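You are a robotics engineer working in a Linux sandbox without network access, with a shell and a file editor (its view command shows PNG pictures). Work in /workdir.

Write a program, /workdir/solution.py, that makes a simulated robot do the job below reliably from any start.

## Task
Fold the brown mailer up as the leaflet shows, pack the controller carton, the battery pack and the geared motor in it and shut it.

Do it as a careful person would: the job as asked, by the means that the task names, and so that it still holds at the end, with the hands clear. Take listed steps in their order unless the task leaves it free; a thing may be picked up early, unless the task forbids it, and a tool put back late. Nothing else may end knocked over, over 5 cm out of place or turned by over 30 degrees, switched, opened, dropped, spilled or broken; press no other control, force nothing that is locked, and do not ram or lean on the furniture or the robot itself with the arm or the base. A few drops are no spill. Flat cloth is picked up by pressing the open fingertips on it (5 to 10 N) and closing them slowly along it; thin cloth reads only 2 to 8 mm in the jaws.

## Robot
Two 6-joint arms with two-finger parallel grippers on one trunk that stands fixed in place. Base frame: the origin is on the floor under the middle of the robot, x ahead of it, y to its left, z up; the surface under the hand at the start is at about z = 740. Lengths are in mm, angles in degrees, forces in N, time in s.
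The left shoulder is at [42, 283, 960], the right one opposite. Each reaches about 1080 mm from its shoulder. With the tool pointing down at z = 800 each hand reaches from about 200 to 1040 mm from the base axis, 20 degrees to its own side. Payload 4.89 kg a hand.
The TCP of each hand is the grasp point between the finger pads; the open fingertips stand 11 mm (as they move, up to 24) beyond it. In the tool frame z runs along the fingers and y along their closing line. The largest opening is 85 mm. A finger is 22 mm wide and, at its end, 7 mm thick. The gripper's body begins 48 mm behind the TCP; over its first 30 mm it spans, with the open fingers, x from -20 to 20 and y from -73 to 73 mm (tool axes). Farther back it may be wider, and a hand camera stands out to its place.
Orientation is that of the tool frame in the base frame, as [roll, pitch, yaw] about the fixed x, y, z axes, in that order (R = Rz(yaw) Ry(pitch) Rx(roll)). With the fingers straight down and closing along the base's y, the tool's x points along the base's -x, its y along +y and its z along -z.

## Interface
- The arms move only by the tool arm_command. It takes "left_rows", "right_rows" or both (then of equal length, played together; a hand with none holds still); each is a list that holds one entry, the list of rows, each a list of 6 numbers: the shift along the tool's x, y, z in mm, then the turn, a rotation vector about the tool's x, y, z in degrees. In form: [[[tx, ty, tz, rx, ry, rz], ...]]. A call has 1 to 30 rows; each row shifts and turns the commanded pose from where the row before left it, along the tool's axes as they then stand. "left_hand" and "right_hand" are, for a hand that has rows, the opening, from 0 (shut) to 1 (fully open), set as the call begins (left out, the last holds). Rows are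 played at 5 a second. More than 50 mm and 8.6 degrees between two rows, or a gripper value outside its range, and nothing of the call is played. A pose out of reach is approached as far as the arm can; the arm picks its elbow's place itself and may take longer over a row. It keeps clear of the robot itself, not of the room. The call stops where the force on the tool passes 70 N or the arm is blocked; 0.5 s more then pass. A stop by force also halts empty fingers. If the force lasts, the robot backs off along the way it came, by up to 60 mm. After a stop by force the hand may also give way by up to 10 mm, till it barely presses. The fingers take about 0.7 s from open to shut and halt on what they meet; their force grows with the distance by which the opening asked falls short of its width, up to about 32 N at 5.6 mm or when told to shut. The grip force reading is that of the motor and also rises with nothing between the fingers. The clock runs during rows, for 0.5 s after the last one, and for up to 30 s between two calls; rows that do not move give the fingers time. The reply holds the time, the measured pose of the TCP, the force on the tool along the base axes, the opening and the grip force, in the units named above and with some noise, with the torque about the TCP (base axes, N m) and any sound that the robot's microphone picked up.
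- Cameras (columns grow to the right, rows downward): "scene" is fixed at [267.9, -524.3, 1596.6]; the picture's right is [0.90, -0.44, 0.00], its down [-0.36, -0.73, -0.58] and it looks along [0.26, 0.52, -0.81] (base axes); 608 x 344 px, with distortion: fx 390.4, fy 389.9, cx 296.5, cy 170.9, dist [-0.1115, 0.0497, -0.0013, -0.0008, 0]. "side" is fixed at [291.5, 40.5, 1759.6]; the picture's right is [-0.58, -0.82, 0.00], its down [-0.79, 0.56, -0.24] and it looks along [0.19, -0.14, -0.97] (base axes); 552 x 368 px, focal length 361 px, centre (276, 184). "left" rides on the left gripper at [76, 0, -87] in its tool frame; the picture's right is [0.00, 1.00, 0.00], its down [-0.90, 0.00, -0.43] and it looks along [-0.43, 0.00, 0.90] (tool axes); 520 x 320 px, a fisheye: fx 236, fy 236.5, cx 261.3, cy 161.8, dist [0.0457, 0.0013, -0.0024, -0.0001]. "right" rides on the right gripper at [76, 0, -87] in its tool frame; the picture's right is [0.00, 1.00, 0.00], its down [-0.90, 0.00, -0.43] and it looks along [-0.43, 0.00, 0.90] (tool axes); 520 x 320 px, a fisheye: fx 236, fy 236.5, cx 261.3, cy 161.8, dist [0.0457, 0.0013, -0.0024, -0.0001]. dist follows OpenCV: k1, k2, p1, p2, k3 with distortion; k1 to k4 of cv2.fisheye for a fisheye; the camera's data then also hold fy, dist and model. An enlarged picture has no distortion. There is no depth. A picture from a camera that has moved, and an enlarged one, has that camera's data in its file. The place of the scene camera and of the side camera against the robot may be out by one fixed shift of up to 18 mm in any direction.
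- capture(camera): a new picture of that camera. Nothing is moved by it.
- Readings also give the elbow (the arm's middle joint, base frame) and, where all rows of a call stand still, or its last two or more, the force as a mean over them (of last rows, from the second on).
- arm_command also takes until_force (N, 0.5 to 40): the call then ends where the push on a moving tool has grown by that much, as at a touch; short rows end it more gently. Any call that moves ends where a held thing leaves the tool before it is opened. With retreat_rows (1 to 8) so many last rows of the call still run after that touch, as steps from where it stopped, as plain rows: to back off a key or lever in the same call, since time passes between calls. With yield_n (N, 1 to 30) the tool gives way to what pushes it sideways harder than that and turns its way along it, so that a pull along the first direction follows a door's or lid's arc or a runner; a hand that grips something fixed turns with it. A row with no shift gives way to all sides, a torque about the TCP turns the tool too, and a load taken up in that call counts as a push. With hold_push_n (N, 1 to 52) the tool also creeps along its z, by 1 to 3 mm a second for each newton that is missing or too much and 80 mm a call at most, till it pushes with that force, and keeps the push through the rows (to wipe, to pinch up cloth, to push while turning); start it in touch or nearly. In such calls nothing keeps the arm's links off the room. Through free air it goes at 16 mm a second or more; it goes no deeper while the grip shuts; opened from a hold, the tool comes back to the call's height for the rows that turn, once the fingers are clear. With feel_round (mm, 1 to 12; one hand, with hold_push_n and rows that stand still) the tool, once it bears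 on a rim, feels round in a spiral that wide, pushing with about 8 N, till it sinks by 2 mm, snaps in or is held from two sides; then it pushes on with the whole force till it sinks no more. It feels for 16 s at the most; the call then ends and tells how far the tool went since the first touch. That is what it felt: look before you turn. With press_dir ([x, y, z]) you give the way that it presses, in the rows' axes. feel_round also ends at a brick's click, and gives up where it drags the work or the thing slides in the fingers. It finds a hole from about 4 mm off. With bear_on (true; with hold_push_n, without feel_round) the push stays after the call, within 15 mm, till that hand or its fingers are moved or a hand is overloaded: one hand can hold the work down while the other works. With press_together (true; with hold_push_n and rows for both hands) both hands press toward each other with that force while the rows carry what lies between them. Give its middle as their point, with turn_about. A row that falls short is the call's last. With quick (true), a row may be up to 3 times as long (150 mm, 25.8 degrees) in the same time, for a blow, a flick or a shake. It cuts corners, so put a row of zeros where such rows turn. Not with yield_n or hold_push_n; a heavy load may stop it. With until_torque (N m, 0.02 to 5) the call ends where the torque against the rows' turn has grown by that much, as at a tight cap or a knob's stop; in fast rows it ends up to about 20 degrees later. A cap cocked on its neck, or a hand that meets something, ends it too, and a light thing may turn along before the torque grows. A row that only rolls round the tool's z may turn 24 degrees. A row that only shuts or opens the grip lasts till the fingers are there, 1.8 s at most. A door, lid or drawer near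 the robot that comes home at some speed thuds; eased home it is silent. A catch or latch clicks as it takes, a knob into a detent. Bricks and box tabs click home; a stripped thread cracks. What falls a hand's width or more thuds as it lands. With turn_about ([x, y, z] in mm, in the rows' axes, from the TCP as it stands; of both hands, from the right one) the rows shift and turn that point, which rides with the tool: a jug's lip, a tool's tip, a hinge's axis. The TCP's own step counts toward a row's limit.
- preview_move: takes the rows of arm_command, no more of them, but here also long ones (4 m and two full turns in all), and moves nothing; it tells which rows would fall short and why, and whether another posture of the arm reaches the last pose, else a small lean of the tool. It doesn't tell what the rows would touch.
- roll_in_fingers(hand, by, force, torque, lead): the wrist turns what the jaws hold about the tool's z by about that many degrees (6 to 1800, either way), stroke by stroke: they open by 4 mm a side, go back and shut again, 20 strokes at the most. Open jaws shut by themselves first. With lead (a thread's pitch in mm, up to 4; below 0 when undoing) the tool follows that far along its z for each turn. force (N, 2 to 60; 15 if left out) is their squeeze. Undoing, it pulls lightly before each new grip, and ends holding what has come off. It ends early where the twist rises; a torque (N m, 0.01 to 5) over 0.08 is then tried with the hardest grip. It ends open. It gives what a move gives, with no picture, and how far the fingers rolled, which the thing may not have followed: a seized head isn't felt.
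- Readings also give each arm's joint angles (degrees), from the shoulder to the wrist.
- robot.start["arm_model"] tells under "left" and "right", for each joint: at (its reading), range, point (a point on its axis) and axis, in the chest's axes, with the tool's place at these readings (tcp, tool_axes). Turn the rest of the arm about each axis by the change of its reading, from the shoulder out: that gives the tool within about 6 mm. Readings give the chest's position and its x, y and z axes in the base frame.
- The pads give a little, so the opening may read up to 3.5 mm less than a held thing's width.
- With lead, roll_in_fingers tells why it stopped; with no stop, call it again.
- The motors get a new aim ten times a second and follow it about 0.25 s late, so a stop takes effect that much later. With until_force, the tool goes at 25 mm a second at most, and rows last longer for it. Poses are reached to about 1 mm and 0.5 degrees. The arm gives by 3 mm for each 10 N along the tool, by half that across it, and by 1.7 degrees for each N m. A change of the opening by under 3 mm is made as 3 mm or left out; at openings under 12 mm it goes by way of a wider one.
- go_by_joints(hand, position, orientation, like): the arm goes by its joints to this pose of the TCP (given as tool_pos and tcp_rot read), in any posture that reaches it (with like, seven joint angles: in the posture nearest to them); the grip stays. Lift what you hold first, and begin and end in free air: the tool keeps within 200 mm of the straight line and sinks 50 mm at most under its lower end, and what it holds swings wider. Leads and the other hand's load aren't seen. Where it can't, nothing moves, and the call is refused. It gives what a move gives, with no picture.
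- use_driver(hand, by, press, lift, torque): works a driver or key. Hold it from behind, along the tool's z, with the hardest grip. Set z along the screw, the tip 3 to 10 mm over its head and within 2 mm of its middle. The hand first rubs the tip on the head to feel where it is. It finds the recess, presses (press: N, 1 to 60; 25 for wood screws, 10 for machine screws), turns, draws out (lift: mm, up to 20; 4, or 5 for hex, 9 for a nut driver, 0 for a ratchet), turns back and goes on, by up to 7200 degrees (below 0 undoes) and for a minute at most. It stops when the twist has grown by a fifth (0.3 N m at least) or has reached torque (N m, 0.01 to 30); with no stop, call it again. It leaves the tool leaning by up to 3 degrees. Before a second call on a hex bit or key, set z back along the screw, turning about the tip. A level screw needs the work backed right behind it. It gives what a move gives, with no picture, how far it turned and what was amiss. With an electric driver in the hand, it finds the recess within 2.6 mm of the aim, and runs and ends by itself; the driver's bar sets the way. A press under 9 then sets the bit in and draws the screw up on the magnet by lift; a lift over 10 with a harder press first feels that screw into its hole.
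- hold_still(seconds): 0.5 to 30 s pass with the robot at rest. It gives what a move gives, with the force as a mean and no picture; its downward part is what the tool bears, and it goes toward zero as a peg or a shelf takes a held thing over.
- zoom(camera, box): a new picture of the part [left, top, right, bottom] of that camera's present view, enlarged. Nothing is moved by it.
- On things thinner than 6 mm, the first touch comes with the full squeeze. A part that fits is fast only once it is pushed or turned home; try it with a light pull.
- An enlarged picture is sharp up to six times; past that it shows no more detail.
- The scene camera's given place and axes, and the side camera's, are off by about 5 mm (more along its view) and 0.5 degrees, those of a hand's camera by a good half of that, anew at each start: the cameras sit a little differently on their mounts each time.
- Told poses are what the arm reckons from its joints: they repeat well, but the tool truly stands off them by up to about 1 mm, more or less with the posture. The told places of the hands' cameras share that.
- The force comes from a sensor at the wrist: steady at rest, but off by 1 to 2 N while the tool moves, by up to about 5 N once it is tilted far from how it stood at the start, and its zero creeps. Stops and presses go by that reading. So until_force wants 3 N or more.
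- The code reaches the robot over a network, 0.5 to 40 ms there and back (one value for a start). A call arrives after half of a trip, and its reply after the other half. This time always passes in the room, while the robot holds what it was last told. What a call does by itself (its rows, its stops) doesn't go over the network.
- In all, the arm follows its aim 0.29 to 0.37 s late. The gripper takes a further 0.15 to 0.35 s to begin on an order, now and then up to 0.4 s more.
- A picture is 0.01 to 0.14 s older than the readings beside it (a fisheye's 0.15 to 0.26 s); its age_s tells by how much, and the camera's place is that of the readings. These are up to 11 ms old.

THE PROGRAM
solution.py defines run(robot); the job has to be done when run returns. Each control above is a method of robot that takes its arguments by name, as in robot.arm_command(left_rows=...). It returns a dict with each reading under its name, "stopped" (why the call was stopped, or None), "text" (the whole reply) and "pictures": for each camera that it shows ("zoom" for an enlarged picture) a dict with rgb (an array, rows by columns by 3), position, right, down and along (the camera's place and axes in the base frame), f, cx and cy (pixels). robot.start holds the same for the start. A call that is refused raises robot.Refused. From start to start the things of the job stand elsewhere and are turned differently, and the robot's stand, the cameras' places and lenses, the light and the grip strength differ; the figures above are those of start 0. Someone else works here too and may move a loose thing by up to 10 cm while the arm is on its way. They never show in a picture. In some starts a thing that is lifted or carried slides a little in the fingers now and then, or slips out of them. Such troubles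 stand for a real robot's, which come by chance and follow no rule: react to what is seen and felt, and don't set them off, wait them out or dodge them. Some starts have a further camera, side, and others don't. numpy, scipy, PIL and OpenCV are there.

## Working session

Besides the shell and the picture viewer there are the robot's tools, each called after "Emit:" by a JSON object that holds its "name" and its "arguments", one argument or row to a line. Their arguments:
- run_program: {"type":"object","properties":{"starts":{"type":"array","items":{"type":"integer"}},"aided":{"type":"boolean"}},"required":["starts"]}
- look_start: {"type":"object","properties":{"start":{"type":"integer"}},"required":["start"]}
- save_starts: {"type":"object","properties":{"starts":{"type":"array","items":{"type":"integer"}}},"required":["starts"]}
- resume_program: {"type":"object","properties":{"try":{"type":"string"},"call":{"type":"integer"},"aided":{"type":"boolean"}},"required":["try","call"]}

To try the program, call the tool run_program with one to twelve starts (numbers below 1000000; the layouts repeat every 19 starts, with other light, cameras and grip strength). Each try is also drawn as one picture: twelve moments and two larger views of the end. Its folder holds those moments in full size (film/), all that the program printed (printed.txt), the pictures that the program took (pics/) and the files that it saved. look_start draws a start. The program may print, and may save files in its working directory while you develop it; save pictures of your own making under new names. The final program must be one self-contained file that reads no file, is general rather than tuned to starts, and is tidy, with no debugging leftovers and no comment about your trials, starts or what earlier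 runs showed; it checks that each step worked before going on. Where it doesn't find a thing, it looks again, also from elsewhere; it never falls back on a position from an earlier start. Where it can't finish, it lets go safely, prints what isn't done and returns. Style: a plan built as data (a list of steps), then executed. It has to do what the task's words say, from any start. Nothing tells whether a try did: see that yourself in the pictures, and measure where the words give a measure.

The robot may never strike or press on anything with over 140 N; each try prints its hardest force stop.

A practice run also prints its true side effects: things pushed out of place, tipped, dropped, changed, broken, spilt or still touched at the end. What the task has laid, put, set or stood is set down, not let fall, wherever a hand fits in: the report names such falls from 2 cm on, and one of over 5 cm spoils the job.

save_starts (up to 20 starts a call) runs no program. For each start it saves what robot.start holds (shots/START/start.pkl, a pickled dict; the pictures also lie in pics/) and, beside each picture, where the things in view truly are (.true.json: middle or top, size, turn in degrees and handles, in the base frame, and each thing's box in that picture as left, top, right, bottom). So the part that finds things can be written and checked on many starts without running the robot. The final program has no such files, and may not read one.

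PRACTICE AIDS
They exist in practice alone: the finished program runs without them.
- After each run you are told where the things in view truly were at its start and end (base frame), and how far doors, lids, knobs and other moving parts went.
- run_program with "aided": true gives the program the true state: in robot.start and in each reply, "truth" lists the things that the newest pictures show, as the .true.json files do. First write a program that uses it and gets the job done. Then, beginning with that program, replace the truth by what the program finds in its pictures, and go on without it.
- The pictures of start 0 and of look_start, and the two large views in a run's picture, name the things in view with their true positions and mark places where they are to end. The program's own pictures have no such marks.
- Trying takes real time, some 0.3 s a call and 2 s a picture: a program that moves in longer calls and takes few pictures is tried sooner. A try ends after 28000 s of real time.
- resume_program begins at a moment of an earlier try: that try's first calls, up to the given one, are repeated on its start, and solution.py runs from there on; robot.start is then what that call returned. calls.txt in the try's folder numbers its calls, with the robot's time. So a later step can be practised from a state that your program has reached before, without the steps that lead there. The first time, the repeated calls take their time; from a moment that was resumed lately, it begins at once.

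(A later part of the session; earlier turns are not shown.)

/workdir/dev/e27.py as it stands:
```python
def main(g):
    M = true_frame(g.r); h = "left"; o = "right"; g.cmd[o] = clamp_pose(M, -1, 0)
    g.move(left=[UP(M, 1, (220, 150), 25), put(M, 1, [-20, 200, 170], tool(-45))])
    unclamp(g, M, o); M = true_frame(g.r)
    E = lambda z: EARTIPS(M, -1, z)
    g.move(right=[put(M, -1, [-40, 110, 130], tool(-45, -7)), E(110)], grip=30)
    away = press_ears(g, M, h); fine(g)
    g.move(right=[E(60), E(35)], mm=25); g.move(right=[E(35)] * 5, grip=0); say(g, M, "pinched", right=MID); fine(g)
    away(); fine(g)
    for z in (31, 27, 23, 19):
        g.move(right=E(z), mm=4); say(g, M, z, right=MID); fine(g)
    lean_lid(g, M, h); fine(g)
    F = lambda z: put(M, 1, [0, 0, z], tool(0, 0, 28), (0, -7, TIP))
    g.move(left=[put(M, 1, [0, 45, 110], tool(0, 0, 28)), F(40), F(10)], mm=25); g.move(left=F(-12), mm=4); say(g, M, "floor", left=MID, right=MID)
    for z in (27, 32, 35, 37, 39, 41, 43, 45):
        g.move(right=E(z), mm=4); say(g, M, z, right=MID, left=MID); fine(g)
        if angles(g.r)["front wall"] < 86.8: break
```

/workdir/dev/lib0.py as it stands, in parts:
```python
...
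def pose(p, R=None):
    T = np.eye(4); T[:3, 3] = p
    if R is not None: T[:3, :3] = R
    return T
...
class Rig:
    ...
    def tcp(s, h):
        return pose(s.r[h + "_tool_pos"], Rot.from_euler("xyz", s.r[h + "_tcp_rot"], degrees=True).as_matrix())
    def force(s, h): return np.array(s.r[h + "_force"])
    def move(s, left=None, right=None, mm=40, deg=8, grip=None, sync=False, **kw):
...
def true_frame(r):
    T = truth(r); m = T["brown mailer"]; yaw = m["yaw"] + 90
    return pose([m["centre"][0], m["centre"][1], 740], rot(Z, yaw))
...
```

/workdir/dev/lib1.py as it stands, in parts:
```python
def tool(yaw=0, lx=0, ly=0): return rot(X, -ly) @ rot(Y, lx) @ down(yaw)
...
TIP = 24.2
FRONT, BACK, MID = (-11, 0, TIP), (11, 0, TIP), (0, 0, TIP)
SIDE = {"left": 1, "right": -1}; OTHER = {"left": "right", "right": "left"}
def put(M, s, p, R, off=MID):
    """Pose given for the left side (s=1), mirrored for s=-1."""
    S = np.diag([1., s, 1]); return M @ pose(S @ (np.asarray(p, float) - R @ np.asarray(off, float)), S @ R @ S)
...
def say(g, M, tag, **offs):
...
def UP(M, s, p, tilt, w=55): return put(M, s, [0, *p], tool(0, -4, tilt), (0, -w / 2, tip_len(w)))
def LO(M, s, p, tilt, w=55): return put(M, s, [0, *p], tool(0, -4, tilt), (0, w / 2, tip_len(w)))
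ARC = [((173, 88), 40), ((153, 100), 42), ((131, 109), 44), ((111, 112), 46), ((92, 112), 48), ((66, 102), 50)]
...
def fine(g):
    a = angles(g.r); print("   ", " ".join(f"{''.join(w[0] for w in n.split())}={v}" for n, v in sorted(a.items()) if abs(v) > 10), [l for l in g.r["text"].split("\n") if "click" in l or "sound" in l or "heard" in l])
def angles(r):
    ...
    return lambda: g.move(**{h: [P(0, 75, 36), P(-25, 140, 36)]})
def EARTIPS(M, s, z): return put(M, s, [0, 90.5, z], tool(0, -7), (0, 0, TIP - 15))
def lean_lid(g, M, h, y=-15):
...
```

```bash
cd /workdir/dev; python - <<'E'
s=open('e27.py').read()
s=s.replace("F = lambda z: put(M, 1, [0, 0, z], tool(0, 0, 28), (0, -7, TIP))","RF = tool(-44, 3, 27.5); off = min([np.array([i * 11, j * 7, TIP]) for i in (-1, 1) for j in (-1, 1)], key=lambda o: -(RF @ o)[2] * -1)\n    F = lambda z, d=0: put(M, 1, [-18, d, z], RF, off)")
s=s.replace("g.move(left=[put(M, 1, [0, 45, 110], tool(0, 0, 28)), F(40), F(10)], mm=25)","g.move(left=[F(110, 45), F(40, 12), F(10)], mm=25)")
open('e27.py','w').write(s)
E
sed -i 's/def EARTIPS(M, s, z): return put(M, s, \[0, 90.5, z\], tool(0, -7)/def EARTIPS(M, s, z): return put(M, s, [0, 90.5, z], tool(0, -3)/' lib1.py; cat e27.py; cat lib0.py lib1.py e27.py > ../solution.py
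```

```text
def main(g):
    M = true_frame(g.r); h = "left"; o = "right"; g.cmd[o] = clamp_pose(M, -1, 0)
    g.move(left=[UP(M, 1, (220, 150), 25), put(M, 1, [-20, 200, 170], tool(-45))])
    unclamp(g, M, o); M = true_frame(g.r)
    E = lambda z: EARTIPS(M, -1, z)
    g.move(right=[put(M, -1, [-40, 110, 130], tool(-45, -7)), E(110)], grip=30)
    away = press_ears(g, M, h); fine(g)
    g.move(right=[E(60), E(35)], mm=25); g.move(right=[E(35)] * 5, grip=0); say(g, M, "pinched", right=MID); fine(g)
    away(); fine(g)
    for z in (31, 27, 23, 19):
        g.move(right=E(z), mm=4); say(g, M, z, right=MID); fine(g)
    lean_lid(g, M, h); fine(g)
    RF = tool(-44, 3, 27.5); off = min([np.array([i * 11, j * 7, TIP]) for i in (-1, 1) for j in (-1, 1)], key=lambda o: -(RF @ o)[2] * -1)
    F = lambda z, d=0: put(M, 1, [-18, d, z], RF, off)
    g.move(left=[F(110, 45), F(40, 12), F(10)], mm=25); g.move(left=F(-12), mm=4); say(g, M, "floor", left=MID, right=MID)
    for z in (27, 32, 35, 37, 39, 41, 43, 45):
        g.move(right=E(z), mm=4); say(g, M, z, right=MID, left=MID); fine(g)
        if angles(g.r)["front wall"] < 86.8: break
```

Emit:
{"name": "resume_program", "arguments": {
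  "try": "runs/034_start2",
  "call": 97,
  "aided": true
}}

```text
start 2: the program ran to its end; ended at 233 s after 29 calls; force stops 0; side effects: kit mailer is still touched; kit mailer right front ear is still touched; kit mailer right back ear is still touched; picture: runs/046_start2/film.png
truly, at the start (base frame, mm): brown mailer middle [572.0, -88.0, 741.0], turned -75.0 degrees; controller carton middle [687.0, -424.0, 749.0], turned -174.0 degrees; brown mailer inside top [576.0, -87.0, 743.0], turned -75.0 degrees; battery pack middle [575.0, 381.0, 749.0], turned 36.0 degrees; geared motor middle [817.0, 127.0, 749.0], turned 99.0 degrees; brown mailer right wall top middle [615.0, -244.0, 741.0], turned to 0.0 degrees (shut 90.0, open 0.0); brown mailer right inner wall middle [624.0, -278.0, 741.0], turned to 0.0 degrees (shut 90.0, open 0.0); brown mailer right outer wall middle [605.0, -210.0, 741.0], turned to -0.0 degrees (shut 90.0, open 0.0); brown mailer right front ear middle [516.0, -224.0, 741.0], turned to -0.0 degrees (shut 90.0, open 0.0); brown mailer right back ear middle [690.0, -176.0, 741.0], turned to 0.0 degrees (shut 90.0, open 0.0); brown mailer front wall middle [484.0, -113.0, 741.0], turned to 0.0 degrees (shut 90.0, open 0.0); brown mailer right lid wing middle [775.0, -142.0, 741.0], turned to 0.0 degrees (shut 90.0, open 0.0); brown mailer back wall middle [660.0, -64.0, 741.0], turned to -0.0 degrees (shut 90.0, open 0.0); brown mailer left inner wall middle [519.0, 102.0, 741.0], turned to 0.0 degrees (shut 90.0, open 0.0); brown mailer left back ear middle [628.0, 48.0, 741.0], turned to 0.0 degrees (shut 90.0, open 0.0); brown mailer left wall top middle [529.0, 68.0, 741.0], turned to 0.0 degrees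 (shut 90.0, open 0.0)
truly, at the end (base frame, mm): brown mailer middle [552.0, -95.0, 744.0], turned -76.0 degrees; controller carton middle [687.0, -424.0, 749.0], turned -174.0 degrees; brown mailer inside top [556.0, -94.0, 745.0], turned -76.0 degrees; battery pack middle [575.0, 381.0, 749.0], turned 36.0 degrees; geared motor middle [817.0, 127.0, 749.0], turned 99.0 degrees; brown mailer right front ear middle [542.0, -189.0, 777.0], turned to 89.7 degrees (shut 90.0, open 0.0); brown mailer right back ear middle [606.0, -173.0, 777.0], turned to 89.9 degrees (shut 90.0, open 0.0); brown mailer front wall middle [494.0, -108.0, 776.0], turned to 89.8 degrees (shut 90.0, open 0.0); brown mailer right outer wall middle [583.0, -216.0, 750.0], turned to 5.1 degrees (shut 90.0, open 0.0); brown mailer back wall middle [609.0, -79.0, 776.0], turned to 89.4 degrees (shut 90.0, open 0.0); brown mailer right wall top middle [592.0, -251.0, 754.0], turned to 1.0 degrees (shut 90.0, open 0.0); brown mailer left front ear middle [497.0, -13.0, 773.0], turned to 86.0 degrees (shut 90.0, open 0.0); brown mailer left back ear middle [561.0, 3.0, 773.0], turned to 85.5 degrees (shut 90.0, open 0.0); brown mailer right inner wall middle [600.0, -285.0, 758.0], turned to 0.3 degrees (shut 90.0, open 0.0); brown mailer right lid wing middle [661.0, -173.0, 863.0], turned to 0.1 degrees (shut 90.0, open 0.0); brown mailer left outer wall middle [523.0, 19.0, 763.0], turned to 43.2 degrees (shut 90.0, open 0.0)
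truly, parts that move: brown mailer right wall top turns from 90 (shut) to 0 (open) degrees: 0 at the start, 0 to 1.2 on the way, 1 at the end; brown mailer right inner wall turns from 90 (shut) to 0 (open) degrees: 0 at the start, 0 to 0.3 on the way, 0.3 at the end; brown mailer right outer wall turns from 90 (shut) to 0 (open) degrees: -0 at the start, -0 to 18.2 on the way, 5.1 at the end; brown mailer right front ear turns from 90 (shut) to 0 (open) degrees: -0 at the start, -0 to 90.2 on the way, 89.7 at the end; brown mailer right back ear turns from 90 (shut) to 0 (open) degrees: 0 at the start, 0 to 90.3 on the way, 89.9 at the end; brown mailer front wall turns from 90 (shut) to 0 (open) degrees: 0 at the start, 0 to 92.3 on the way, 89.8 at the end; brown mailer right lid wing turns from 90 (shut) to 0 (open) degrees: 0 at the start, 0 to 0.1 on the way, 0.1 at the end; brown mailer back wall turns from 90 (shut) to 0 (open) degrees: -0 at the start, -0 to 91.4 on the way, 89.4 at the end
  bw=90.3 fw=92.3 rbe=90.2 rfe=90.1 []
213 19 r(1,-90,17) e[ 0  1 13] F[-8  0 32] w3 | bw=90 fw=92 l=3 rbe=90 rfe=90 row=5 @1,-0,1,-0 t0
    bw=90.4 fw=92.3 rbe=90.2 rfe=90.1 []
220 lid l(124,-15,128) e[-1  0  0] F[-1 -1  2] w0 r(1,-90,16) e[ 0  1 12] F[-7  0 30] w3 | bw=91 fw=92 l=-52 rbe=90 rfe=90 row=5 @2,-1,1,-0 t0
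222 lid free | bw=91 fw=92 l=-27 rbe=90 rfe=90 row=5 @2,-1,1,-0 t0
    bw=91.3 fw=92.3 l=-27.0 rbe=90.2 rfe=90.1 []
227 floor l(-16,-11,5) e[-1  1 11] F[-5  2 26] w0 r(1,-90,16) e[ 1  1 12] F[-5  0 30] w3 | bw=91 fw=92 lbe=88 lfe=88 low=43 l=-27 rbe=90 rfe=90 row=5 @2,-1,1,-0 t0
228 27 r(1,-90,16) e[1 1 4] F[2 1 7] w3 l(-16,-11,5) e[-1  0 11] F[-6  3 28] w0 | bw=91 fw=92 lbe=88 lfe=88 low=43 l=-27 rbe=90 rfe=90 row=5 @2,-1,1,-0 t0
    bw=91.4 fw=92.3 lbe=87.6 lfe=88.1 low=43.2 l=-27.2 rbe=90.2 rfe=90.1 []
229 32 r(1,-90,16) e[ 1  1 -1] F[5 1 1] w3 l(-15,-11,5) e[-1  0 11] F[-7  3 28] w0 | bw=91 fw=92 lbe=88 lfe=88 low=43 l=-27 rbe=90 rfe=90 row=5 @2,-1,1,-0 t0
    bw=91.4 fw=92.3 lbe=87.6 lfe=88.1 low=43.2 l=-27.2 rbe=90.1 rfe=90.0 []
230 35 r(1,-90,16) e[ 0  1 -4] F[ 6  0 -4] w3 l(-16,-11,5) e[-1  0 11] F[-7  3 28] w0 | bw=91 fw=92 lbe=88 lfe=88 low=43 l=-27 rbe=90 rfe=90 row=5 @2,-1,1,-0 t0
    bw=91.4 fw=92.2 lbe=87.6 lfe=88.1 low=43.2 l=-27.2 rbe=90.3 rfe=90.2 []
230 37 r(0,-90,17) e[-1  0 -5] F[ 5  0 -8] w3 l(-16,-11,5) e[-1  0 11] F[-8  3 29] w0 | bw=91 fw=92 lbe=88 lfe=88 low=43 l=-27 rbe=90 rfe=90 row=5 @2,-1,2,-1 t0
    bw=91.3 fw=92.1 lbe=87.5 lfe=88.0 low=43.2 l=-27.1 rbe=90.2 rfe=90.0 []
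231 39 r(-0,-90,18) e[-1  0 -6] F[ 5  0 -9] w3 l(-16,-11,5) e[-1  0 12] F[-8  3 30] w0 | bw=91 fw=92 lbe=87 lfe=88 low=43 l=-27 rbe=90 rfe=90 row=5 @1,-0,2,-1 t0
    bw=91.0 fw=91.8 lbe=87.2 lfe=87.9 low=43.2 l=-26.8 rbe=90.2 rfe=90.0 []
232 41 r(-0,-90,20) e[-1  0 -6] F[  4   0 -10] w3 l(-16,-11,6) e[-1  0 12] F[-8  3 31] w0 | bw=90 fw=91 lbe=87 lfe=87 low=43 l=-27 rbe=90 rfe=90 row=5 @2,-1,3,-1 t1
    bw=90.5 fw=91.1 lbe=86.6 lfe=87.3 low=43.2 l=-26.9 rbe=90.2 rfe=90.0 []
233 43 r(0,-90,21) e[-1  0 -7] F[  4   0 -11] w3 l(-16,-11,6) e[-1  0 12] F[-8  3 31] w0 | bw=90 fw=90 lbe=86 lfe=86 low=43 l=-27 rbe=90 rfe=90 row=5 @2,-1,3,-1 t1
    bw=89.9 fw=90.4 lbe=86.0 lfe=86.5 low=43.2 l=-27.1 rbe=90.1 rfe=89.9 []
234 45 r(-0,-90,23) e[-1  0 -7] F[  4   0 -18] w3 l(-16,-11,7) e[-1  0 13] F[-7  3 33] w0 | bw=89 fw=90 lbe=86 lfe=86 low=43 l=-27 rbe=90 rfe=90 row=5 @2,-1,4,-1 t1
    bw=89.4 fw=89.8 lbe=85.5 lfe=86.0 low=43.2 l=-26.6 rbe=89.9 rfe=89.7 []
```

```bash
cd /workdir/dev; tail -14 ../runs/046_start2/calls.txt; cat > e28.py <<'E'
def main(g):
    M = true_frame(g.r); h = "left"; o = "right"
    g.cmd[h] = pose([0, 0, -11]) @ g.cmd[h]; g.cmd[o] = pose([0, 0, -12]) @ g.cmd[o]
    g.move(left=pose([0, 0, -9]) @ g.cmd[h], mm=4); say(g, M, "floor", left=MID, right=MID)
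    g.move(right=pose([0, 0, 11]) @ g.cmd[o], mm=4); say(g, M, "zero", left=MID, right=MID); z0 = g.tcp(o)[2, 3]
    for dz in (6, 3, 2, 2, 1, 1, 1, 1, 1, 1):
        g.move(right=pose([0, 0, dz]) @ g.cmd[o], mm=4); say(g, M, f"{g.tcp(o)[2,3] - z0:.1f}", right=MID, left=MID); fine(g)
        if angles(g.r)["front wall"] < 87: break
    for k in range(2):
        g.move(right=pose([0, 0, (g.force(o)[2] - 3) / 2.6]) @ g.cmd[o], mm=4); say(g, M, f"relax {g.tcp(o)[2,3] - z0:.1f}", right=MID, left=MID); fine(g)
    RF = tool(-44, 3, 27.5); off = min([np.array([i * 11, j * 7, TIP]) for i in (-1, 1) for j in (-1, 1)], key=lambda o: (RF @ o)[2])
    F = lambda z, d=0: put(M, 1, [-18, d, z], RF, off)
    g.move(left=[F(10), F(40, 12), F(110, 45), put(M, 1, [-10, 200, 170], tool(0, -4, 25))], mm=25); fine(g)
    g.move(left=[UP(M, 1, (215, 100), 36), UP(M, 1, (200, 80), 36)], grip=55)
    g.move(left=[UP(M, 1, *a) for a in ARC]); say(g, M, "up", left=MID, right=MID); fine(g)
    s = 1; L = lambda *a: LO(M, s, *a)
    for seq in ((46, 40, 33), (26, 19, 12), (6, 0)):
        g.move(**{h: [L((95.4, 50), t) for t in seq]}); say(g, M, seq[-1], **{h: MID}); fine(g)
    for w, z in ((44, 36), (30, 28), (18, 27)):
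        g.move(**{h: [L((95.2, z), 0, w)] * 2}, grip=w); say(g, M, w, **{h: MID}); fine(g)
    g.move(**{h: [L((94.6, 27), 0, 9.5)] * 8}, grip=0); say(g, M, "pinch", **{h: MID}); fine(g)
    g.move(**{h: [L((94.6, 27), 0, 9.5)] * 4}, grip=30); say(g, M, "open", **{h: MID}); fine(g)
    g.move(left=[pose([0, 0, 60]) @ g.cmd[h]]); fine(g)
    P = lambda z: put(M, s, [0, 88, z], tool(0, -4))
    g.move(left=[P(90), P(90), P(75)], grip=0)
    for z in (66, 62, 57):
        g.move(left=P(z), mm=3); say(g, M, z, left=MID); fine(g)
    g.move(left=[P(70), P(100)]); say(g, M, "off", left=MID); fine(g)
E
cat lib0.py lib1.py e28.py > ../solution.py; grep -n "floor" ../runs/046_start2/printed.txt
```

```text
113 216.1 s arm_command
114 217.9 s arm_command
115 220.4 s hold_still
116 221.8 s arm_command
117 224.9 s arm_command
118 226.7 s arm_command
119 227.7 s arm_command
120 228.7 s arm_command
121 229.5 s arm_command
122 230.3 s arm_command
123 231.1 s arm_command
124 231.9 s arm_command
125 232.7 s arm_command
126 233.5 s arm_command
17:227 floor l(-16,-11,5) e[-1  1 11] F[-5  2 26] w0 r(1,-90,16) e[ 1  1 12] F[-5  0 30] w3 | bw=91 fw=92 lbe=88 lfe=88 low=43 l=-27 rbe=90 rfe=90 row=5 @2,-1,1,-0 t0
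```

Emit:
{"name": "resume_program", "arguments": {
  "try": "runs/046_start2",
  "call": 118,
  "aided": true
}}

```text
start 2: the program ran to its end; ended at 261 s after 26 calls; force stops 0; side effects: kit mailer right front ear is still touched; kit mailer right back ear is still touched; picture: runs/047_start2/film.png
truly, at the start (base frame, mm): brown mailer middle [572.0, -88.0, 741.0], turned -75.0 degrees; controller carton middle [687.0, -424.0, 749.0], turned -174.0 degrees; brown mailer inside top [576.0, -87.0, 743.0], turned -75.0 degrees; battery pack middle [575.0, 381.0, 749.0], turned 36.0 degrees; geared motor middle [817.0, 127.0, 749.0], turned 99.0 degrees; brown mailer right wall top middle [615.0, -244.0, 741.0], turned to 0.0 degrees (shut 90.0, open 0.0); brown mailer right inner wall middle [624.0, -278.0, 741.0], turned to 0.0 degrees (shut 90.0, open 0.0); brown mailer right outer wall middle [605.0, -210.0, 741.0], turned to -0.0 degrees (shut 90.0, open 0.0); brown mailer right front ear middle [516.0, -224.0, 741.0], turned to -0.0 degrees (shut 90.0, open 0.0); brown mailer right back ear middle [690.0, -176.0, 741.0], turned to 0.0 degrees (shut 90.0, open 0.0); brown mailer front wall middle [484.0, -113.0, 741.0], turned to 0.0 degrees (shut 90.0, open 0.0); brown mailer right lid wing middle [775.0, -142.0, 741.0], turned to 0.0 degrees (shut 90.0, open 0.0); brown mailer back wall middle [660.0, -64.0, 741.0], turned to -0.0 degrees (shut 90.0, open 0.0); brown mailer left inner wall middle [519.0, 102.0, 741.0], turned to 0.0 degrees (shut 90.0, open 0.0); brown mailer left back ear middle [628.0, 48.0, 741.0], turned to 0.0 degrees (shut 90.0, open 0.0); brown mailer left wall top middle [529.0, 68.0, 741.0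], turned to 0.0 degrees (shut 90.0, open 0.0)
truly, at the end (base frame, mm): brown mailer middle [552.0, -94.0, 742.0], turned -75.0 degrees; controller carton middle [687.0, -424.0, 749.0], turned -174.0 degrees; brown mailer inside top [556.0, -93.0, 743.0], turned -75.0 degrees; battery pack middle [575.0, 381.0, 749.0], turned 36.0 degrees; geared motor middle [817.0, 127.0, 749.0], turned 99.0 degrees; brown mailer right front ear middle [542.0, -189.0, 774.0], turned to 90.0 degrees (shut 90.0, open 0.0); brown mailer right back ear middle [608.0, -172.0, 774.0], turned to 90.1 degrees (shut 90.0, open 0.0); brown mailer right outer wall middle [584.0, -215.0, 744.0], turned to 5.1 degrees (shut 90.0, open 0.0); brown mailer left wall top middle [528.0, -6.0, 808.0], turned to 69.9 degrees (shut 90.0, open 0.0); brown mailer right wall top middle [594.0, -250.0, 748.0], turned to 1.0 degrees (shut 90.0, open 0.0); brown mailer left inner wall middle [530.0, -12.0, 777.0], turned to 106.3 degrees (shut 90.0, open 0.0); brown mailer left outer wall middle [528.0, -3.0, 774.0], turned to 89.7 degrees (shut 90.0, open 0.0); brown mailer left lid wing middle [613.0, 33.0, 857.0], turned to -0.4 degrees (shut 90.0, open 0.0); brown mailer left front ear middle [495.0, -16.0, 774.0], turned to 89.5 degrees (shut 90.0, open 0.0); brown mailer left back ear middle [562.0, 2.0, 774.0], turned to 89.5 degrees (shut 90.0, open 0.0); brown mailer front wall middle [493.0, -109.0, 774.0], turned to 86.6 degrees (shut 90.0, open 0.0)
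truly, parts that move: brown mailer right wall top turns from 90 (shut) to 0 (open) degrees: 0 at the start, 0 to 1.1 on the way, 1 at the end; brown mailer right inner wall turns from 90 (shut) to 0 (open) degrees: 0 at the start, 0 to 0.3 on the way, 0.3 at the end; brown mailer right outer wall turns from 90 (shut) to 0 (open) degrees: -0 at the start, -0 to 5.2 on the way, 5.1 at the end; brown mailer right front ear turns from 90 (shut) to 0 (open) degrees: -0 at the start, -0 to 91.4 on the way, 90 at the end; brown mailer right back ear turns from 90 (shut) to 0 (open) degrees: 0 at the start, 0 to 91.5 on the way, 90.1 at the end; brown mailer front wall turns from 90 (shut) to 0 (open) degrees: 0 at the start, 0 to 92.3 on the way, 86.6 at the end; brown mailer right lid wing turns from 90 (shut) to 0 (open) degrees: 0 at the start, 0 to 0.1 on the way, 0.1 at the end; brown mailer back wall turns from 90 (shut) to 0 (open) degrees: -0 at the start, -0 to 91.5 on the way, 86.9 at the end
=5 @0,-0,2,-0 t0
    bw=87.0 fw=86.7 lbe=89.9 lfe=89.9 liw=10.2 low=90.3 lwt=85.8 rbe=91.2 rfe=91.0 []
245 0 l(1,67,47) e[ 0 -1  1] F[-1  0  2] w55 | bw=87 fw=87 lbe=90 lfe=90 liw=9 low=90 lwt=98 rbe=91 rfe=91 row=5 @0,-0,2,-0 t0
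    bw=87.0 fw=86.7 lbe=89.9 lfe=89.9 low=90.3 lwt=98.3 rbe=90.9 rfe=90.8 []
247 44 l(1,73,35) e[0 0 1] F[-1  1  4] w45 | bw=87 fw=87 lbe=90 lfe=90 liw=28 low=90 lwt=99 rbe=90 rfe=90 row=5 @0,-0,2,-0 t0
    bw=87.0 fw=86.7 lbe=90.0 lfe=90.0 liw=28.3 low=90.4 lwt=99.3 rbe=90.3 rfe=90.1 []
249 30 l(1,80,29) e[1 0 1] F[0 1 1] w28 | bw=87 fw=87 lbe=90 lfe=90 liw=53 low=90 lwt=99 rbe=91 rfe=91 row=5 @-0,-1,2,-0 t0
    bw=87.0 fw=86.7 lbe=90.0 lfe=90.0 liw=53.1 low=90.4 lwt=99.1 rbe=90.7 rfe=90.6 []
   stopped: stopped in row 2 (left hand): the held thing left the tool; the commanded pose is now the measured one
249 18 l(0,85,28) e[0 0 0] F[0 0 2] w22 | bw=87 fw=87 lbe=90 lfe=90 liw=64 low=90 lwt=97 rbe=89 rfe=89 row=5 @0,1,2,-0 t0
    bw=86.9 fw=86.7 lbe=89.5 lfe=89.5 liw=63.6 low=89.5 lwt=97.4 rbe=89.3 rfe=89.2 []
252 pinch l(-0,89,29) e[ 0 -1  2] F[-1 -1  4] w18 | bw=87 fw=87 lbe=89 lfe=89 liw=84 low=89 lwt=83 rbe=88 rfe=88 row=5 @-0,2,1,-0 t0
    bw=86.9 fw=86.7 lbe=89.4 lfe=89.4 liw=83.9 low=89.0 lwt=83.3 rbe=88.5 rfe=88.5 []
255 open l(-1,90,29) e[-1  0  2] F[0 0 0] w30 | bw=87 fw=87 lbe=90 lfe=90 liw=107 low=90 lwt=70 rbe=90 rfe=90 row=5 @0,-0,2,-0 t0
    bw=86.9 fw=86.6 lbe=89.5 lfe=89.5 liw=106.7 low=89.7 lwt=69.7 rbe=90.0 rfe=90.0 []
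    bw=87.1 fw=86.6 lbe=89.5 lfe=89.5 liw=106.7 low=89.7 lwt=69.7 l=-26.9 rbe=90.0 rfe=90.0 []
258 66 l(-0,88,69) e[0 0 3] F[-2  0  7] w0 | bw=87 fw=87 lbe=90 lfe=90 liw=106 low=90 lwt=70 l=-27 rbe=90 rfe=90 row=5 @0,-0,2,-0 t0
    bw=87.1 fw=86.6 lbe=89.5 lfe=89.5 liw=106.4 low=89.7 lwt=69.9 l=-26.9 rbe=90.0 rfe=90.0 []
259 62 l(-0,88,69) e[0 0 7] F[-2  2 17] w0 | bw=87 fw=87 lbe=90 lfe=90 liw=106 low=90 lwt=70 l=-27 rbe=90 rfe=90 row=5 @0,-0,1,-0 t0
    bw=87.1 fw=86.6 lbe=89.6 lfe=89.6 liw=106.1 low=89.9 lwt=70.2 l=-26.9 rbe=90.0 rfe=90.0 []
260 57 l(-0,88,69) e[ 0  0 12] F[-3  3 28] w0 | bw=87 fw=87 lbe=90 lfe=90 liw=106 low=90 lwt=70 l=-27 rbe=90 rfe=90 row=5 @0,-0,1,-0 t0
    bw=87.1 fw=86.6 lbe=89.6 lfe=89.6 liw=106.1 low=90.0 lwt=70.2 l=-26.9 rbe=90.1 rfe=90.1 []
261 off l(-0,89,100) e[0 1 0] F[-1  0  0] w0 | bw=87 fw=87 lbe=90 lfe=90 liw=106 low=90 lwt=70 l=-27 rbe=90 rfe=90 row=5 @0,-0,2,-0 t0
    bw=87.1 fw=86.6 lbe=89.5 lfe=89.5 liw=106.3 low=89.7 lwt=69.9 l=-26.9 rbe=90.1 rfe=90.0 []
```

```bash
cd /workdir/dev; cat ../runs/047_start2/printed.txt | cut -c1-190 | head -40; echo; cat ../runs/044_start2/printed.txt | cut -c1-190;  cat ../runs/045_start2/printed.txt | cut -c1-190
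```

```text
228 floor l(-17,-10,5) e[ 0  0 20] F[-9  5 44] w0 r(-0,-89,16) e[ 0  0 12] F[-4 -1 28] w3 | bw=92 fw=92 lbe=88 lfe=88 low=43 l=-27 rbe=90 rfe=90 row=5 @0,-0,1,-0 t0
229 zero l(-17,-10,5) e[ 0  0 20] F[-10   5  45] w0 r(-0,-89,16) e[0 0 1] F[4 1 2] w3 | bw=92 fw=92 lbe=88 lfe=88 low=43 l=-27 rbe=90 rfe=90 row=5 @0,-0,1,-0 t0
230 0.3 r(-1,-89,16) e[ 0  0 -5] F[ 9 -1 -8] w3 l(-17,-10,5) e[ 0  0 20] F[-10   6  46] w0 | bw=91 fw=92 lbe=87 lfe=88 low=43 l=-27 rbe=90 rfe=90 row=5 @0,-0,1,-0 t0
    bw=91.2 fw=92.0 lbe=87.4 lfe=88.0 low=43.2 l=-27.0 rbe=90.4 rfe=90.3 []
231 1.8 r(-1,-90,18) e[-1  0 -6] F[ 8  0 -9] w3 l(-17,-10,5) e[ 0  0 20] F[-10   6  46] w0 | bw=90 fw=91 lbe=86 lfe=87 low=43 l=-27 rbe=90 rfe=90 row=5 @0,-0,1,-0 t0
    bw=90.1 fw=90.6 lbe=86.2 lfe=86.8 low=43.2 l=-27.1 rbe=90.1 rfe=90.0 []
232 3.4 r(-1,-90,20) e[-1  0 -7] F[  6  -1 -11] w3 l(-17,-11,5) e[ 0  0 20] F[-11   5  46] w0 | bw=89 fw=89 lbe=85 lfe=86 low=43 l=-27 rbe=90 rfe=90 row=5 @0,-0,1,-0 t0
    bw=88.7 fw=89.0 lbe=84.8 lfe=86.0 low=43.2 l=-27.1 rbe=90.3 rfe=90.2 []
232 4.5 r(-2,-90,21) e[-1  0 -8] F[  7   0 -12] w3 l(-17,-11,5) e[ 0  0 20] F[-10   5  46] w0 | bw=88 fw=88 lbe=85 lfe=86 low=43 l=-27 rbe=90 rfe=90 row=5 @0,-0,1,-0 t0
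    bw=87.8 fw=87.7 lbe=84.7 lfe=86.0 low=43.2 l=-26.9 rbe=90.4 rfe=90.3 []
233 5.5 r(-2,-89,22) e[-1  0 -8] F[  4  -1 -13] w3 l(-17,-11,5) e[ 0  0 20] F[-10   5  46] w0 | bw=87 fw=87 lbe=85 lfe=86 low=43 l=-27 rbe=91 rfe=91 row=5 @0,-0,1,-0 t0
    bw=87.1 fw=86.9 lbe=84.7 lfe=86.0 low=43.2 l=-26.9 rbe=90.7 rfe=90.6 []
234 relax 5.6 r(-2,-89,22) e[-1  0 -1] F[ 3 -1  0] w3 l(-17,-11,5) e[ 0  0 20] F[-10   5  45] w0 | bw=87 fw=87 lbe=85 lfe=86 low=43 l=-27 rbe=91 rfe=91 row=5 @0,-0,1,-0 t0
    bw=87.0 fw=86.8 lbe=84.7 lfe=86.0 low=43.2 l=-26.8 rbe=90.9 rfe=90.7 []
235 relax 5.6 r(-2,-89,22) e[-1  0  0] F[ 3 -1  0] w3 l(-17,-11,5) e[ 0  0 20] F[-9  4 45] w0 | bw=87 fw=87 lbe=85 lfe=86 low=43 l=-27 rbe=91 rfe=91 row=5 @0,-0,1,-0 t0
    bw=87.0 fw=86.8 lbe=84.7 lfe=86.0 low=43.2 l=-26.8 rbe=90.9 rfe=90.8 []
    bw=87.0 fw=86.8 l=-27.0 rbe=90.6 rfe=90.5 []
242 up l(0,80,79) e[ 0 -1  1] F[-1  1  4] w55 r(-2,-90,22) e[-1 -1  0] F[ 0 -2  0] w3 | bw=87 fw=87 lbe=90 lfe=90 liw=14 low=90 lwt=26 l=-27 rbe=91 rfe=91 row=5 @-0,-1,2,-0 t0
    bw=87.1 fw=86.8 lbe=90.0 lfe=90.0 liw=14.2 low=90.4 lwt=26.0 l=-26.9 rbe=91.4 rfe=91.3 []
243 33 l(1,69,62) e[ 1 -1  1] F[0 1 4] w55 | bw=87 fw=87 lbe=90 lfe=90 liw=13 low=90 lwt=62 l=-27 rbe=92 rfe=91 row=5 @-0,-1,2,-0 t0
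    bw=87.1 fw=86.8 lbe=90.0 lfe=90.0 liw=12.6 low=90.4 lwt=61.8 l=-26.9 rbe=91.5 rfe=91.4 []
244 12 l(0,67,53) e[ 0 -1  1] F[0 0 2] w55 | bw=87 fw=87 lbe=90 lfe=90 liw=10 low=90 lwt=86 rbe=91 rfe=91 row=5 @0,-0,2,-0 t0
    bw=87.0 fw=86.7 lbe=89.9 lfe=89.9 liw=10.2 low=90.3 lwt=85.8 rbe=91.2 rfe=91.0 []
245 0 l(1,67,47) e[ 0 -1  1] F[-1  0  2] w55 | bw=87 fw=87 lbe=90 lfe=90 liw=9 low=90 lwt=98 rbe=91 rfe=91 row=5 @0,-0,2,-0 t0
    bw=87.0 fw=86.7 lbe=89.9 lfe=89.9 low=90.3 lwt=98.3 rbe=90.9 rfe=90.8 []
247 44 l(1,73,35) e[0 0 1] F[-1  1  4] w45 | bw=87 fw=87 lbe=90 lfe=90 liw=28 low=90 lwt=99 rbe=90 rfe=90 row=5 @0,-0,2,-0 t0
    bw=87.0 fw=86.7 lbe=90.0 lfe=90.0 liw=28.3 low=90.4 lwt=99.3 rbe=90.3 rfe=90.1 []
249 30 l(1,80,29) e[1 0 1] F[0 1 1] w28 | bw=87 fw=87 lbe=90 lfe=90 liw=53 low=90 lwt=99 rbe=91 rfe=91 row=5 @-0,-1,2,-0 t0
    bw=87.0 fw=86.7 lbe=90.0 lfe=90.0 liw=53.1 low=90.4 lwt=99.1 rbe=90.7 rfe=90.6 []
   stopped: stopped in row 2 (left hand): the held thing left the tool; the commanded pose is now the measured one
249 18 l(0,85,28) e[0 0 0] F[0 0 2] w22 | bw=87 fw=87 lbe=90 lfe=90 liw=64 low=90 lwt=97 rbe=89 rfe=89 row=5 @0,1,2,-0 t0
    bw=86.9 fw=86.7 lbe=89.5 lfe=89.5 liw=63.6 low=89.5 lwt=97.4 rbe=89.3 rfe=89.2 []
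252 pinch l(-0,89,29) e[ 0 -1  2] F[-1 -1  4] w18 | bw=87 fw=87 lbe=89 lfe=89 liw=84 low=89 lwt=83 rbe=88 rfe=88 row=5 @-0,2,1,-0 t0
    bw=86.9 fw=86.7 lbe=89.4 lfe=89.4 liw=83.9 low=89.0 lwt=83.3 rbe=88.5 rfe=88.5 []
255 open l(-1,90,29) e[-1  0  2] F[0 0 0] w30 | bw=87 fw=87 lbe=90 lfe=90 liw=107 low=90 lwt=70 rbe=90 rfe=90 row=5 @0,-0,2,-0 t0
    bw=86.9 fw=86.6 lbe=89.5 lfe=89.5 liw=106.7 low=89.7 lwt=69.7 rbe=90.0 rfe=90.0 []
    bw=87.1 fw=86.6 lbe=89.5 lfe=89.5 liw=106.7 low=89.7 lwt=69.7 l=-26.9 rbe=90.0 rfe=90.0 []
258 66 l(-0,88,69) e[0 0 3] F[-2  0  7] w0 | bw=87 fw=87 lbe=90 lfe=90 liw=106 low=90 lwt=70 l=-27 rbe=90 rfe=90 row=5 @0,-0,2,-0 t0
    bw=87.1 fw=86.6 lbe=89.5 lfe=89.5 liw=106.4 low=89.7 lwt=69.9 l=-26.9 rbe=90.0 rfe=90.0 []
259 62 l(-0,88,69) e[0 0 7] F[-2  2 17] w0 | bw=87 fw=87 lbe=90 lfe=90 liw=106 low=90 lwt=70 l=-27 rbe=90 rfe=90 row=5 @0,-0,1,-0 t0

    bw=84.7 fw=87.2 lbe=89.9 lfe=89.8 liw=16.2 low=90.3 lwt=92.0 rbe=83.9 rfe=87.2 []
    bw=84.7 fw=87.4 lbe=89.6 lfe=89.6 liw=25.9 low=89.9 lwt=93.1 rbe=84.0 rfe=87.3 []
207 lifted l(-0,71,40) e[-1  0 -1] F[0 0 2] w50 | bw=85 fw=85 lbe=90 lfe=90 liw=25 low=90 lwt=94 l=8 rfe=87 @0,0,1,1 t0
    bw=84.9 fw=85.0 lbe=89.6 lfe=89.6 liw=25.3 low=89.9 lwt=93.6 rfe=87.2 []
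214 frozen r(-1,-92,20) e[-1  0 -2] F[1 1 0] w3 | bw=85 fw=85 lbe=90 lfe=90 liw=25 low=90 lwt=94 l=8 rbe=87 rfe=88 row=5 @0,0,2,1 t0
    bw=85.3 fw=85.1 lbe=89.6 lfe=89.6 liw=24.6 low=90.0 lwt=94.3 rbe=87.3 rfe=87.5 []
215 44 l(0,74,34) e[0 0 0] F[ 1 -1  3] w45 | bw=85 fw=85 lbe=90 lfe=90 liw=37 low=90 lwt=95 l=8 rbe=89 rfe=89 row=5 @1,-1,2,1 t0
    bw=85.3 fw=85.1 lbe=89.7 lfe=89.7 liw=36.9 low=90.2 lwt=94.6 rbe=89.0 rfe=89.1 []
218 30 l(-1,81,27) e[-1  0 -1] F[ 0 -2  0] w30 | bw=85 fw=85 lbe=90 lfe=90 liw=57 low=90 lwt=95 l=8 rbe=88 rfe=88 row=5 @0,0,2,1 t0
    bw=85.3 fw=85.1 lbe=89.5 lfe=89.5 liw=56.9 low=89.7 lwt=94.6 rbe=87.7 rfe=87.9 []
219 18 l(-1,87,27) e[-1  1  0] F[ 0 -4  1] w21 | bw=85 fw=85 lbe=89 lfe=89 liw=74 low=89 lwt=90 l=9 rbe=87 rfe=87 row=5 @0,1,2,1 t0
    bw=85.3 fw=85.1 lbe=89.4 lfe=89.4 liw=74.3 low=89.0 lwt=90.0 rbe=86.7 rfe=86.8 []
221 pinch l(-0,90,29) e[0 0 1] F[-1 -3  5] w10 | bw=85 fw=85 lbe=90 lfe=90 liw=110 low=90 lwt=70 l=8 rbe=88 rfe=88 row=5 @0,0,2,1 t0
    bw=85.3 fw=85.3 lbe=89.6 lfe=89.6 liw=109.6 low=89.9 lwt=70.5 rbe=87.9 rfe=88.0 []
223 open l(-0,90,29) e[0 0 1] F[0 0 1] w30 | bw=85 fw=85 lbe=90 lfe=90 liw=102 low=90 lwt=77 l=8 rbe=88 rfe=88 row=5 @-0,-1,2,1 t0
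    bw=85.3 fw=85.3 lbe=89.5 lfe=89.5 liw=102.4 low=89.7 lwt=76.8 rbe=88.1 rfe=88.3 []
    bw=85.3 fw=85.0 lfe=89.5 liw=102.4 low=89.7 lwt=76.8 rbe=88.1 rfe=88.3 []
    bw=85.3 fw=85.0 lfe=89.5 liw=102.1 low=89.7 lwt=77.1 rbe=88.2 rfe=88.4 []
226 68 l(-1,88,68) e[-1  0  0] F[-1  0  6] w0 | bw=85 fw=85 lfe=90 liw=99 low=90 lwt=80 l=8 rbe=88 rfe=89 row=5 @0,0,2,0 t0 heard: click, click
    bw=85.3 fw=85.0 lfe=89.5 liw=98.8 low=89.8 lwt=80.5 rbe=88.3 rfe=88.6 ['heard: click, click']
227 66 l(-1,87,68) e[-1 -1  2] F[-1  0 10] w0 | bw=85 fw=85 lfe=90 liw=99 low=90 lwt=80 l=8 rbe=88 rfe=89 row=5 @0,0,1,0 t0
    bw=85.3 fw=85.0 lfe=89.8 liw=98.7 low=90.2 lwt=80.5 rbe=88.4 rfe=88.6 []
228 64 l(-1,87,68) e[-1 -1  4] F[-3 -1 14] w0 | bw=85 fw=85 lfe=90 liw=99 low=90 lwt=81 l=8 rbe=88 rfe=89 row=5 @0,0,2,0 t0
    bw=85.3 fw=85.0 lfe=89.6 liw=98.7 low=90.0 lwt=80.6 rbe=88.4 rfe=88.6 []
229 62 l(-1,87,68) e[-1 -1  6] F[-4  0 17] w0 | bw=85 fw=85 lfe=90 liw=94 low=90 lwt=86 l=8 rbe=88 rfe=89 row=5 @0,0,2,0 t0
    bw=85.3 fw=85.0 lfe=89.9 liw=93.7 low=90.3 lwt=85.6 rbe=88.4 rfe=88.6 []
230 59 l(-1,87,66) e[-1 -1  7] F[-5  0 22] w0 | bw=85 fw=85 lfe=90 liw=87 low=90 lwt=93 l=8 rbe=88 rfe=89 row=5 @0,0,1,0 t0
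    bw=85.3 fw=85.0 lfe=90.0 liw=87.3 low=90.4 lwt=93.1 rbe=88.4 rfe=88.7 []
231 56 l(-1,87,66) e[-1 -1 10] F[-6  3 30] w0 | bw=85 fw=85 lfe=90 liw=87 low=90 lwt=94 l=8 rbe=88 rfe=89 row=5 @0,0,1,0 t0
    bw=85.3 fw=85.1 lfe=90.1 liw=86.9 low=90.4 lwt=93.5 rbe=88.4 rfe=88.7 []
232 off l(-1,88,97) e[-1  0 -3] F[-1 -1  0] w0 | bw=85 fw=85 lfe=90 liw=87 low=90 lwt=92 l=8 rbe=88 rfe=89 row=5 @0,0,2,0 t0
    bw=85.3 fw=85.1 lfe=89.5 liw=87.0 low=89.5 lwt=92.4 rbe=88.4 rfe=88.7 []
    bw=87.1 fw=87.6 lfe=89.5 liw=87.1 low=89.6 lwt=92.3 rbe=84.2 rfe=87.4 []
    bw=87.1 fw=87.6 lfe=89.5 liw=87.1 low=89.6 lwt=92.3 rbe=84.2 rfe=87.4 []
```

```bash
cd /workdir/dev; tail -22 ../runs/047_start2/calls.txt | head -30; cat >> lib1.py <<'E'
def squeeze(g, M, h):
    s = SIDE[h]; L = lambda *a: LO(M, s, *a)
    for k in range(4):
        g.move(**{h: [L((94.6, 27), 0, 9.5)] * 6}, grip=0); say(g, M, "pinch", **{h: MID}); fine(g)
        if g.r[h + "_gripper_width"] < 11: break
    g.move(**{h: [L((94.6, 27), 0, 9.5)] * 3}, grip=30); say(g, M, "open", **{h: MID}); fine(g)
    g.move(**{h: [pose([0, 0, 60]) @ g.cmd[h]]})
def seat(g, M, h):
    s = SIDE[h]; P = lambda z: put(M, s, [0, 88, z], tool(0, -4))
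    g.move(**{h: [P(90), P(90), P(75)]}, grip=0)
    for z in (66, 62, 57):
        g.move(**{h: P(z)}, mm=3); say(g, M, z, **{h: MID}); fine(g)
    g.move(**{h: [P(70), P(100)]}); say(g, M, "off", **{h: MID}); fine(g)
E
cat > e29.py <<'E'
def main(g):
    M = true_frame(g.r); h = "left"; s = 1; L = lambda *a: LO(M, s, *a)
    g.move(left=[L((103, 100), 0, 30)] * 3, grip=30)
    g.move(left=[L((103, 60), 0, 30), L((103, 27), 0, 30)], mm=20)
    squeeze(g, M, h); seat(g, M, h)
E
cat lib0.py lib1.py e29.py > ../solution.py
```

```text
123 231.7 s arm_command
124 232.5 s arm_command
125 233.3 s arm_command
126 234.3 s arm_command
127 235.1 s arm_command
128 238.8 s arm_command
129 240.2 s arm_command
130 242.0 s arm_command
131 243.2 s arm_command
132 244.4 s arm_command
133 245.4 s arm_command
134 247.0 s arm_command
135 248.6 s arm_command
136 249.4 s arm_command
137 251.6 s arm_command
138 254.8 s arm_command
139 255.8 s arm_command
140 256.9 s arm_command
141 258.4 s arm_command
142 259.4 s arm_command
143 260.4 s arm_command
144 261.4 s arm_command
```

Emit:
{"name": "resume_program", "arguments": {
  "try": "runs/047_start2",
  "call": 144,
  "aided": true
}}

```text
start 2: the program ran to its end; ended at 274 s after 10 calls; force stops 0; side effects: kit mailer right front ear is still touched; kit mailer right back ear is still touched; picture: runs/048_start2/film.png
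truly, at the start (base frame, mm): brown mailer middle [572.0, -88.0, 741.0], turned -75.0 degrees; controller carton middle [687.0, -424.0, 749.0], turned -174.0 degrees; brown mailer inside top [576.0, -87.0, 743.0], turned -75.0 degrees; battery pack middle [575.0, 381.0, 749.0], turned 36.0 degrees; geared motor middle [817.0, 127.0, 749.0], turned 99.0 degrees; brown mailer right wall top middle [615.0, -244.0, 741.0], turned to 0.0 degrees (shut 90.0, open 0.0); brown mailer right inner wall middle [624.0, -278.0, 741.0], turned to 0.0 degrees (shut 90.0, open 0.0); brown mailer right outer wall middle [605.0, -210.0, 741.0], turned to -0.0 degrees (shut 90.0, open 0.0); brown mailer right front ear middle [516.0, -224.0, 741.0], turned to -0.0 degrees (shut 90.0, open 0.0); brown mailer right back ear middle [690.0, -176.0, 741.0], turned to 0.0 degrees (shut 90.0, open 0.0); brown mailer front wall middle [484.0, -113.0, 741.0], turned to 0.0 degrees (shut 90.0, open 0.0); brown mailer right lid wing middle [775.0, -142.0, 741.0], turned to 0.0 degrees (shut 90.0, open 0.0); brown mailer back wall middle [660.0, -64.0, 741.0], turned to -0.0 degrees (shut 90.0, open 0.0); brown mailer left inner wall middle [519.0, 102.0, 741.0], turned to 0.0 degrees (shut 90.0, open 0.0); brown mailer left back ear middle [628.0, 48.0, 741.0], turned to 0.0 degrees (shut 90.0, open 0.0); brown mailer left wall top middle [529.0, 68.0, 741.0], turned to 0.0 degrees (shut 90.0, open 0.0)
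truly, at the end (base frame, mm): brown mailer middle [552.0, -94.0, 742.0], turned -75.0 degrees; controller carton middle [687.0, -424.0, 749.0], turned -174.0 degrees; brown mailer inside top [556.0, -93.0, 743.0], turned -75.0 degrees; battery pack middle [575.0, 381.0, 749.0], turned 36.0 degrees; geared motor middle [817.0, 127.0, 749.0], turned 99.0 degrees; brown mailer right front ear middle [542.0, -190.0, 774.0], turned to 90.4 degrees (shut 90.0, open 0.0); brown mailer right back ear middle [608.0, -172.0, 774.0], turned to 90.4 degrees (shut 90.0, open 0.0); brown mailer right outer wall middle [584.0, -216.0, 744.0], turned to 5.1 degrees (shut 90.0, open 0.0); brown mailer left wall top middle [529.0, -7.0, 808.0], turned to 69.5 degrees (shut 90.0, open 0.0); brown mailer right wall top middle [593.0, -250.0, 748.0], turned to 1.0 degrees (shut 90.0, open 0.0); brown mailer left inner wall middle [530.0, -11.0, 777.0], turned to 109.0 degrees (shut 90.0, open 0.0); brown mailer left outer wall middle [528.0, -4.0, 774.0], turned to 89.8 degrees (shut 90.0, open 0.0); brown mailer left front ear middle [495.0, -16.0, 774.0], turned to 89.5 degrees (shut 90.0, open 0.0); brown mailer left lid wing middle [614.0, 32.0, 857.0], turned to -0.4 degrees (shut 90.0, open 0.0); brown mailer left back ear middle [562.0, 2.0, 774.0], turned to 89.6 degrees (shut 90.0, open 0.0); brown mailer front wall middle [493.0, -110.0, 774.0], turned to 86.6 degrees (shut 90.0, open 0.0)
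truly, parts that move: brown mailer right wall top turns from 90 (shut) to 0 (open) degrees: 0 at the start, 0 to 1 on the way, 1 at the end; brown mailer right inner wall turns from 90 (shut) to 0 (open) degrees: 0 at the start, 0 to 0.3 on the way, 0.3 at the end; brown mailer right outer wall turns from 90 (shut) to 0 (open) degrees: -0 at the start, -0 to 5.1 on the way, 5.1 at the end; brown mailer right front ear turns from 90 (shut) to 0 (open) degrees: -0 at the start, -0 to 91.4 on the way, 90.4 at the end; brown mailer right back ear turns from 90 (shut) to 0 (open) degrees: 0 at the start, 0 to 91.5 on the way, 90.4 at the end; brown mailer front wall turns from 90 (shut) to 0 (open) degrees: 0 at the start, 0 to 92.3 on the way, 86.6 at the end; brown mailer right lid wing turns from 90 (shut) to 0 (open) degrees: 0 at the start, 0 to 0.1 on the way, 0.1 at the end; brown mailer back wall turns from 90 (shut) to 0 (open) degrees: -0 at the start, -0 to 91.5 on the way, 86.8 at the end
266 pinch l(-1,90,28) e[-1  0  1] F[0 0 1] w9 | bw=87 fw=87 lbe=90 lfe=90 liw=110 low=90 lwt=70 rbe=91 rfe=91 row=5 @-0,-1,2,-0 t0
    bw=86.8 fw=86.6 lbe=89.6 lfe=89.6 liw=110.2 low=90.0 lwt=69.9 rbe=90.8 rfe=90.8 []
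268 open l(-1,90,28) e[-1  0  1] F[ 0 -1  1] w30 | bw=87 fw=87 lbe=90 lfe=90 liw=109 low=90 lwt=69 rbe=91 rfe=91 row=5 @0,-0,2,-0 t0
    bw=86.8 fw=86.6 lbe=89.6 lfe=89.6 liw=109.3 low=89.9 lwt=69.4 rbe=90.6 rfe=90.6 []
271 66 l(-0,88,69) e[0 0 3] F[-1  1  7] w0 | bw=87 fw=87 lbe=90 lfe=90 liw=109 low=90 lwt=70 l=-27 rbe=90 rfe=90 row=5 @0,-0,1,-0 t0
    bw=87.1 fw=86.6 lbe=89.6 lfe=89.6 liw=109.1 low=89.9 lwt=69.5 l=-26.9 rbe=90.4 rfe=90.3 []
272 62 l(-0,87,69) e[ 0 -1  7] F[-2  2 14] w0 | bw=87 fw=87 lbe=90 lfe=90 liw=109 low=90 lwt=70 l=-27 rbe=90 rfe=90 row=5 @0,-0,1,-0 t0
    bw=87.1 fw=86.6 lbe=89.6 lfe=89.6 liw=109.0 low=90.0 lwt=69.6 l=-26.9 rbe=90.4 rfe=90.4 []
273 57 l(-0,87,69) e[ 0 -1 12] F[-3  2 25] w0 | bw=87 fw=87 lbe=90 lfe=90 liw=109 low=90 lwt=69 l=-27 rbe=90 rfe=90 row=5 @0,-0,1,-0 t0
    bw=87.1 fw=86.6 lbe=89.9 lfe=89.9 liw=109.4 low=90.3 lwt=69.3 l=-26.9 rbe=90.5 rfe=90.4 []
274 off l(-1,88,100) e[-1  0  0] F[ 0 -1  0] w0 | bw=87 fw=87 lbe=90 lfe=90 liw=109 low=90 lwt=70 l=-27 rbe=90 rfe=90 row=5 @0,-0,2,-0 t0
    bw=87.1 fw=86.6 lbe=89.6 lfe=89.5 liw=109.0 low=89.8 lwt=69.5 l=-26.9 rbe=90.4 rfe=90.4 []
```

```bash
cd /workdir/dev; cat > e29.py <<'E'
def main(g):
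    M = true_frame(g.r); h = "left"; s = 1; L = lambda *a: LO(M, s, *a)
    g.move(left=[L((103, 100), 0, 30)] * 3, grip=30)
    g.move(left=[L((103, 60), 0, 30), L((103, 38), 0, 30)], mm=20)
    g.move(left=[L((94.6, 38), 0, 9.5)] * 7, grip=0); say(g, M, "pinch", left=MID); fine(g)
    for z in (34, 30, 26, 22, 18):
        g.move(left=[L((94.6, z), 0, 9.5)]); say(g, M, z, left=MID); fine(g)
    g.move(left=[L((94.6, 27), 0, 9.5)] * 1); say(g, M, "relax", left=MID); fine(g)
    g.move(left=[L((94.6, 27), 0, 9.5)] * 3, grip=30); say(g, M, "open", **{h: MID}); fine(g)
    g.move(**{h: [pose([0, 0, 60]) @ g.cmd[h]]})
    seat(g, M, h)
E
cat lib0.py lib1.py e29.py > ../solution.py
```

```text
(no output)
```

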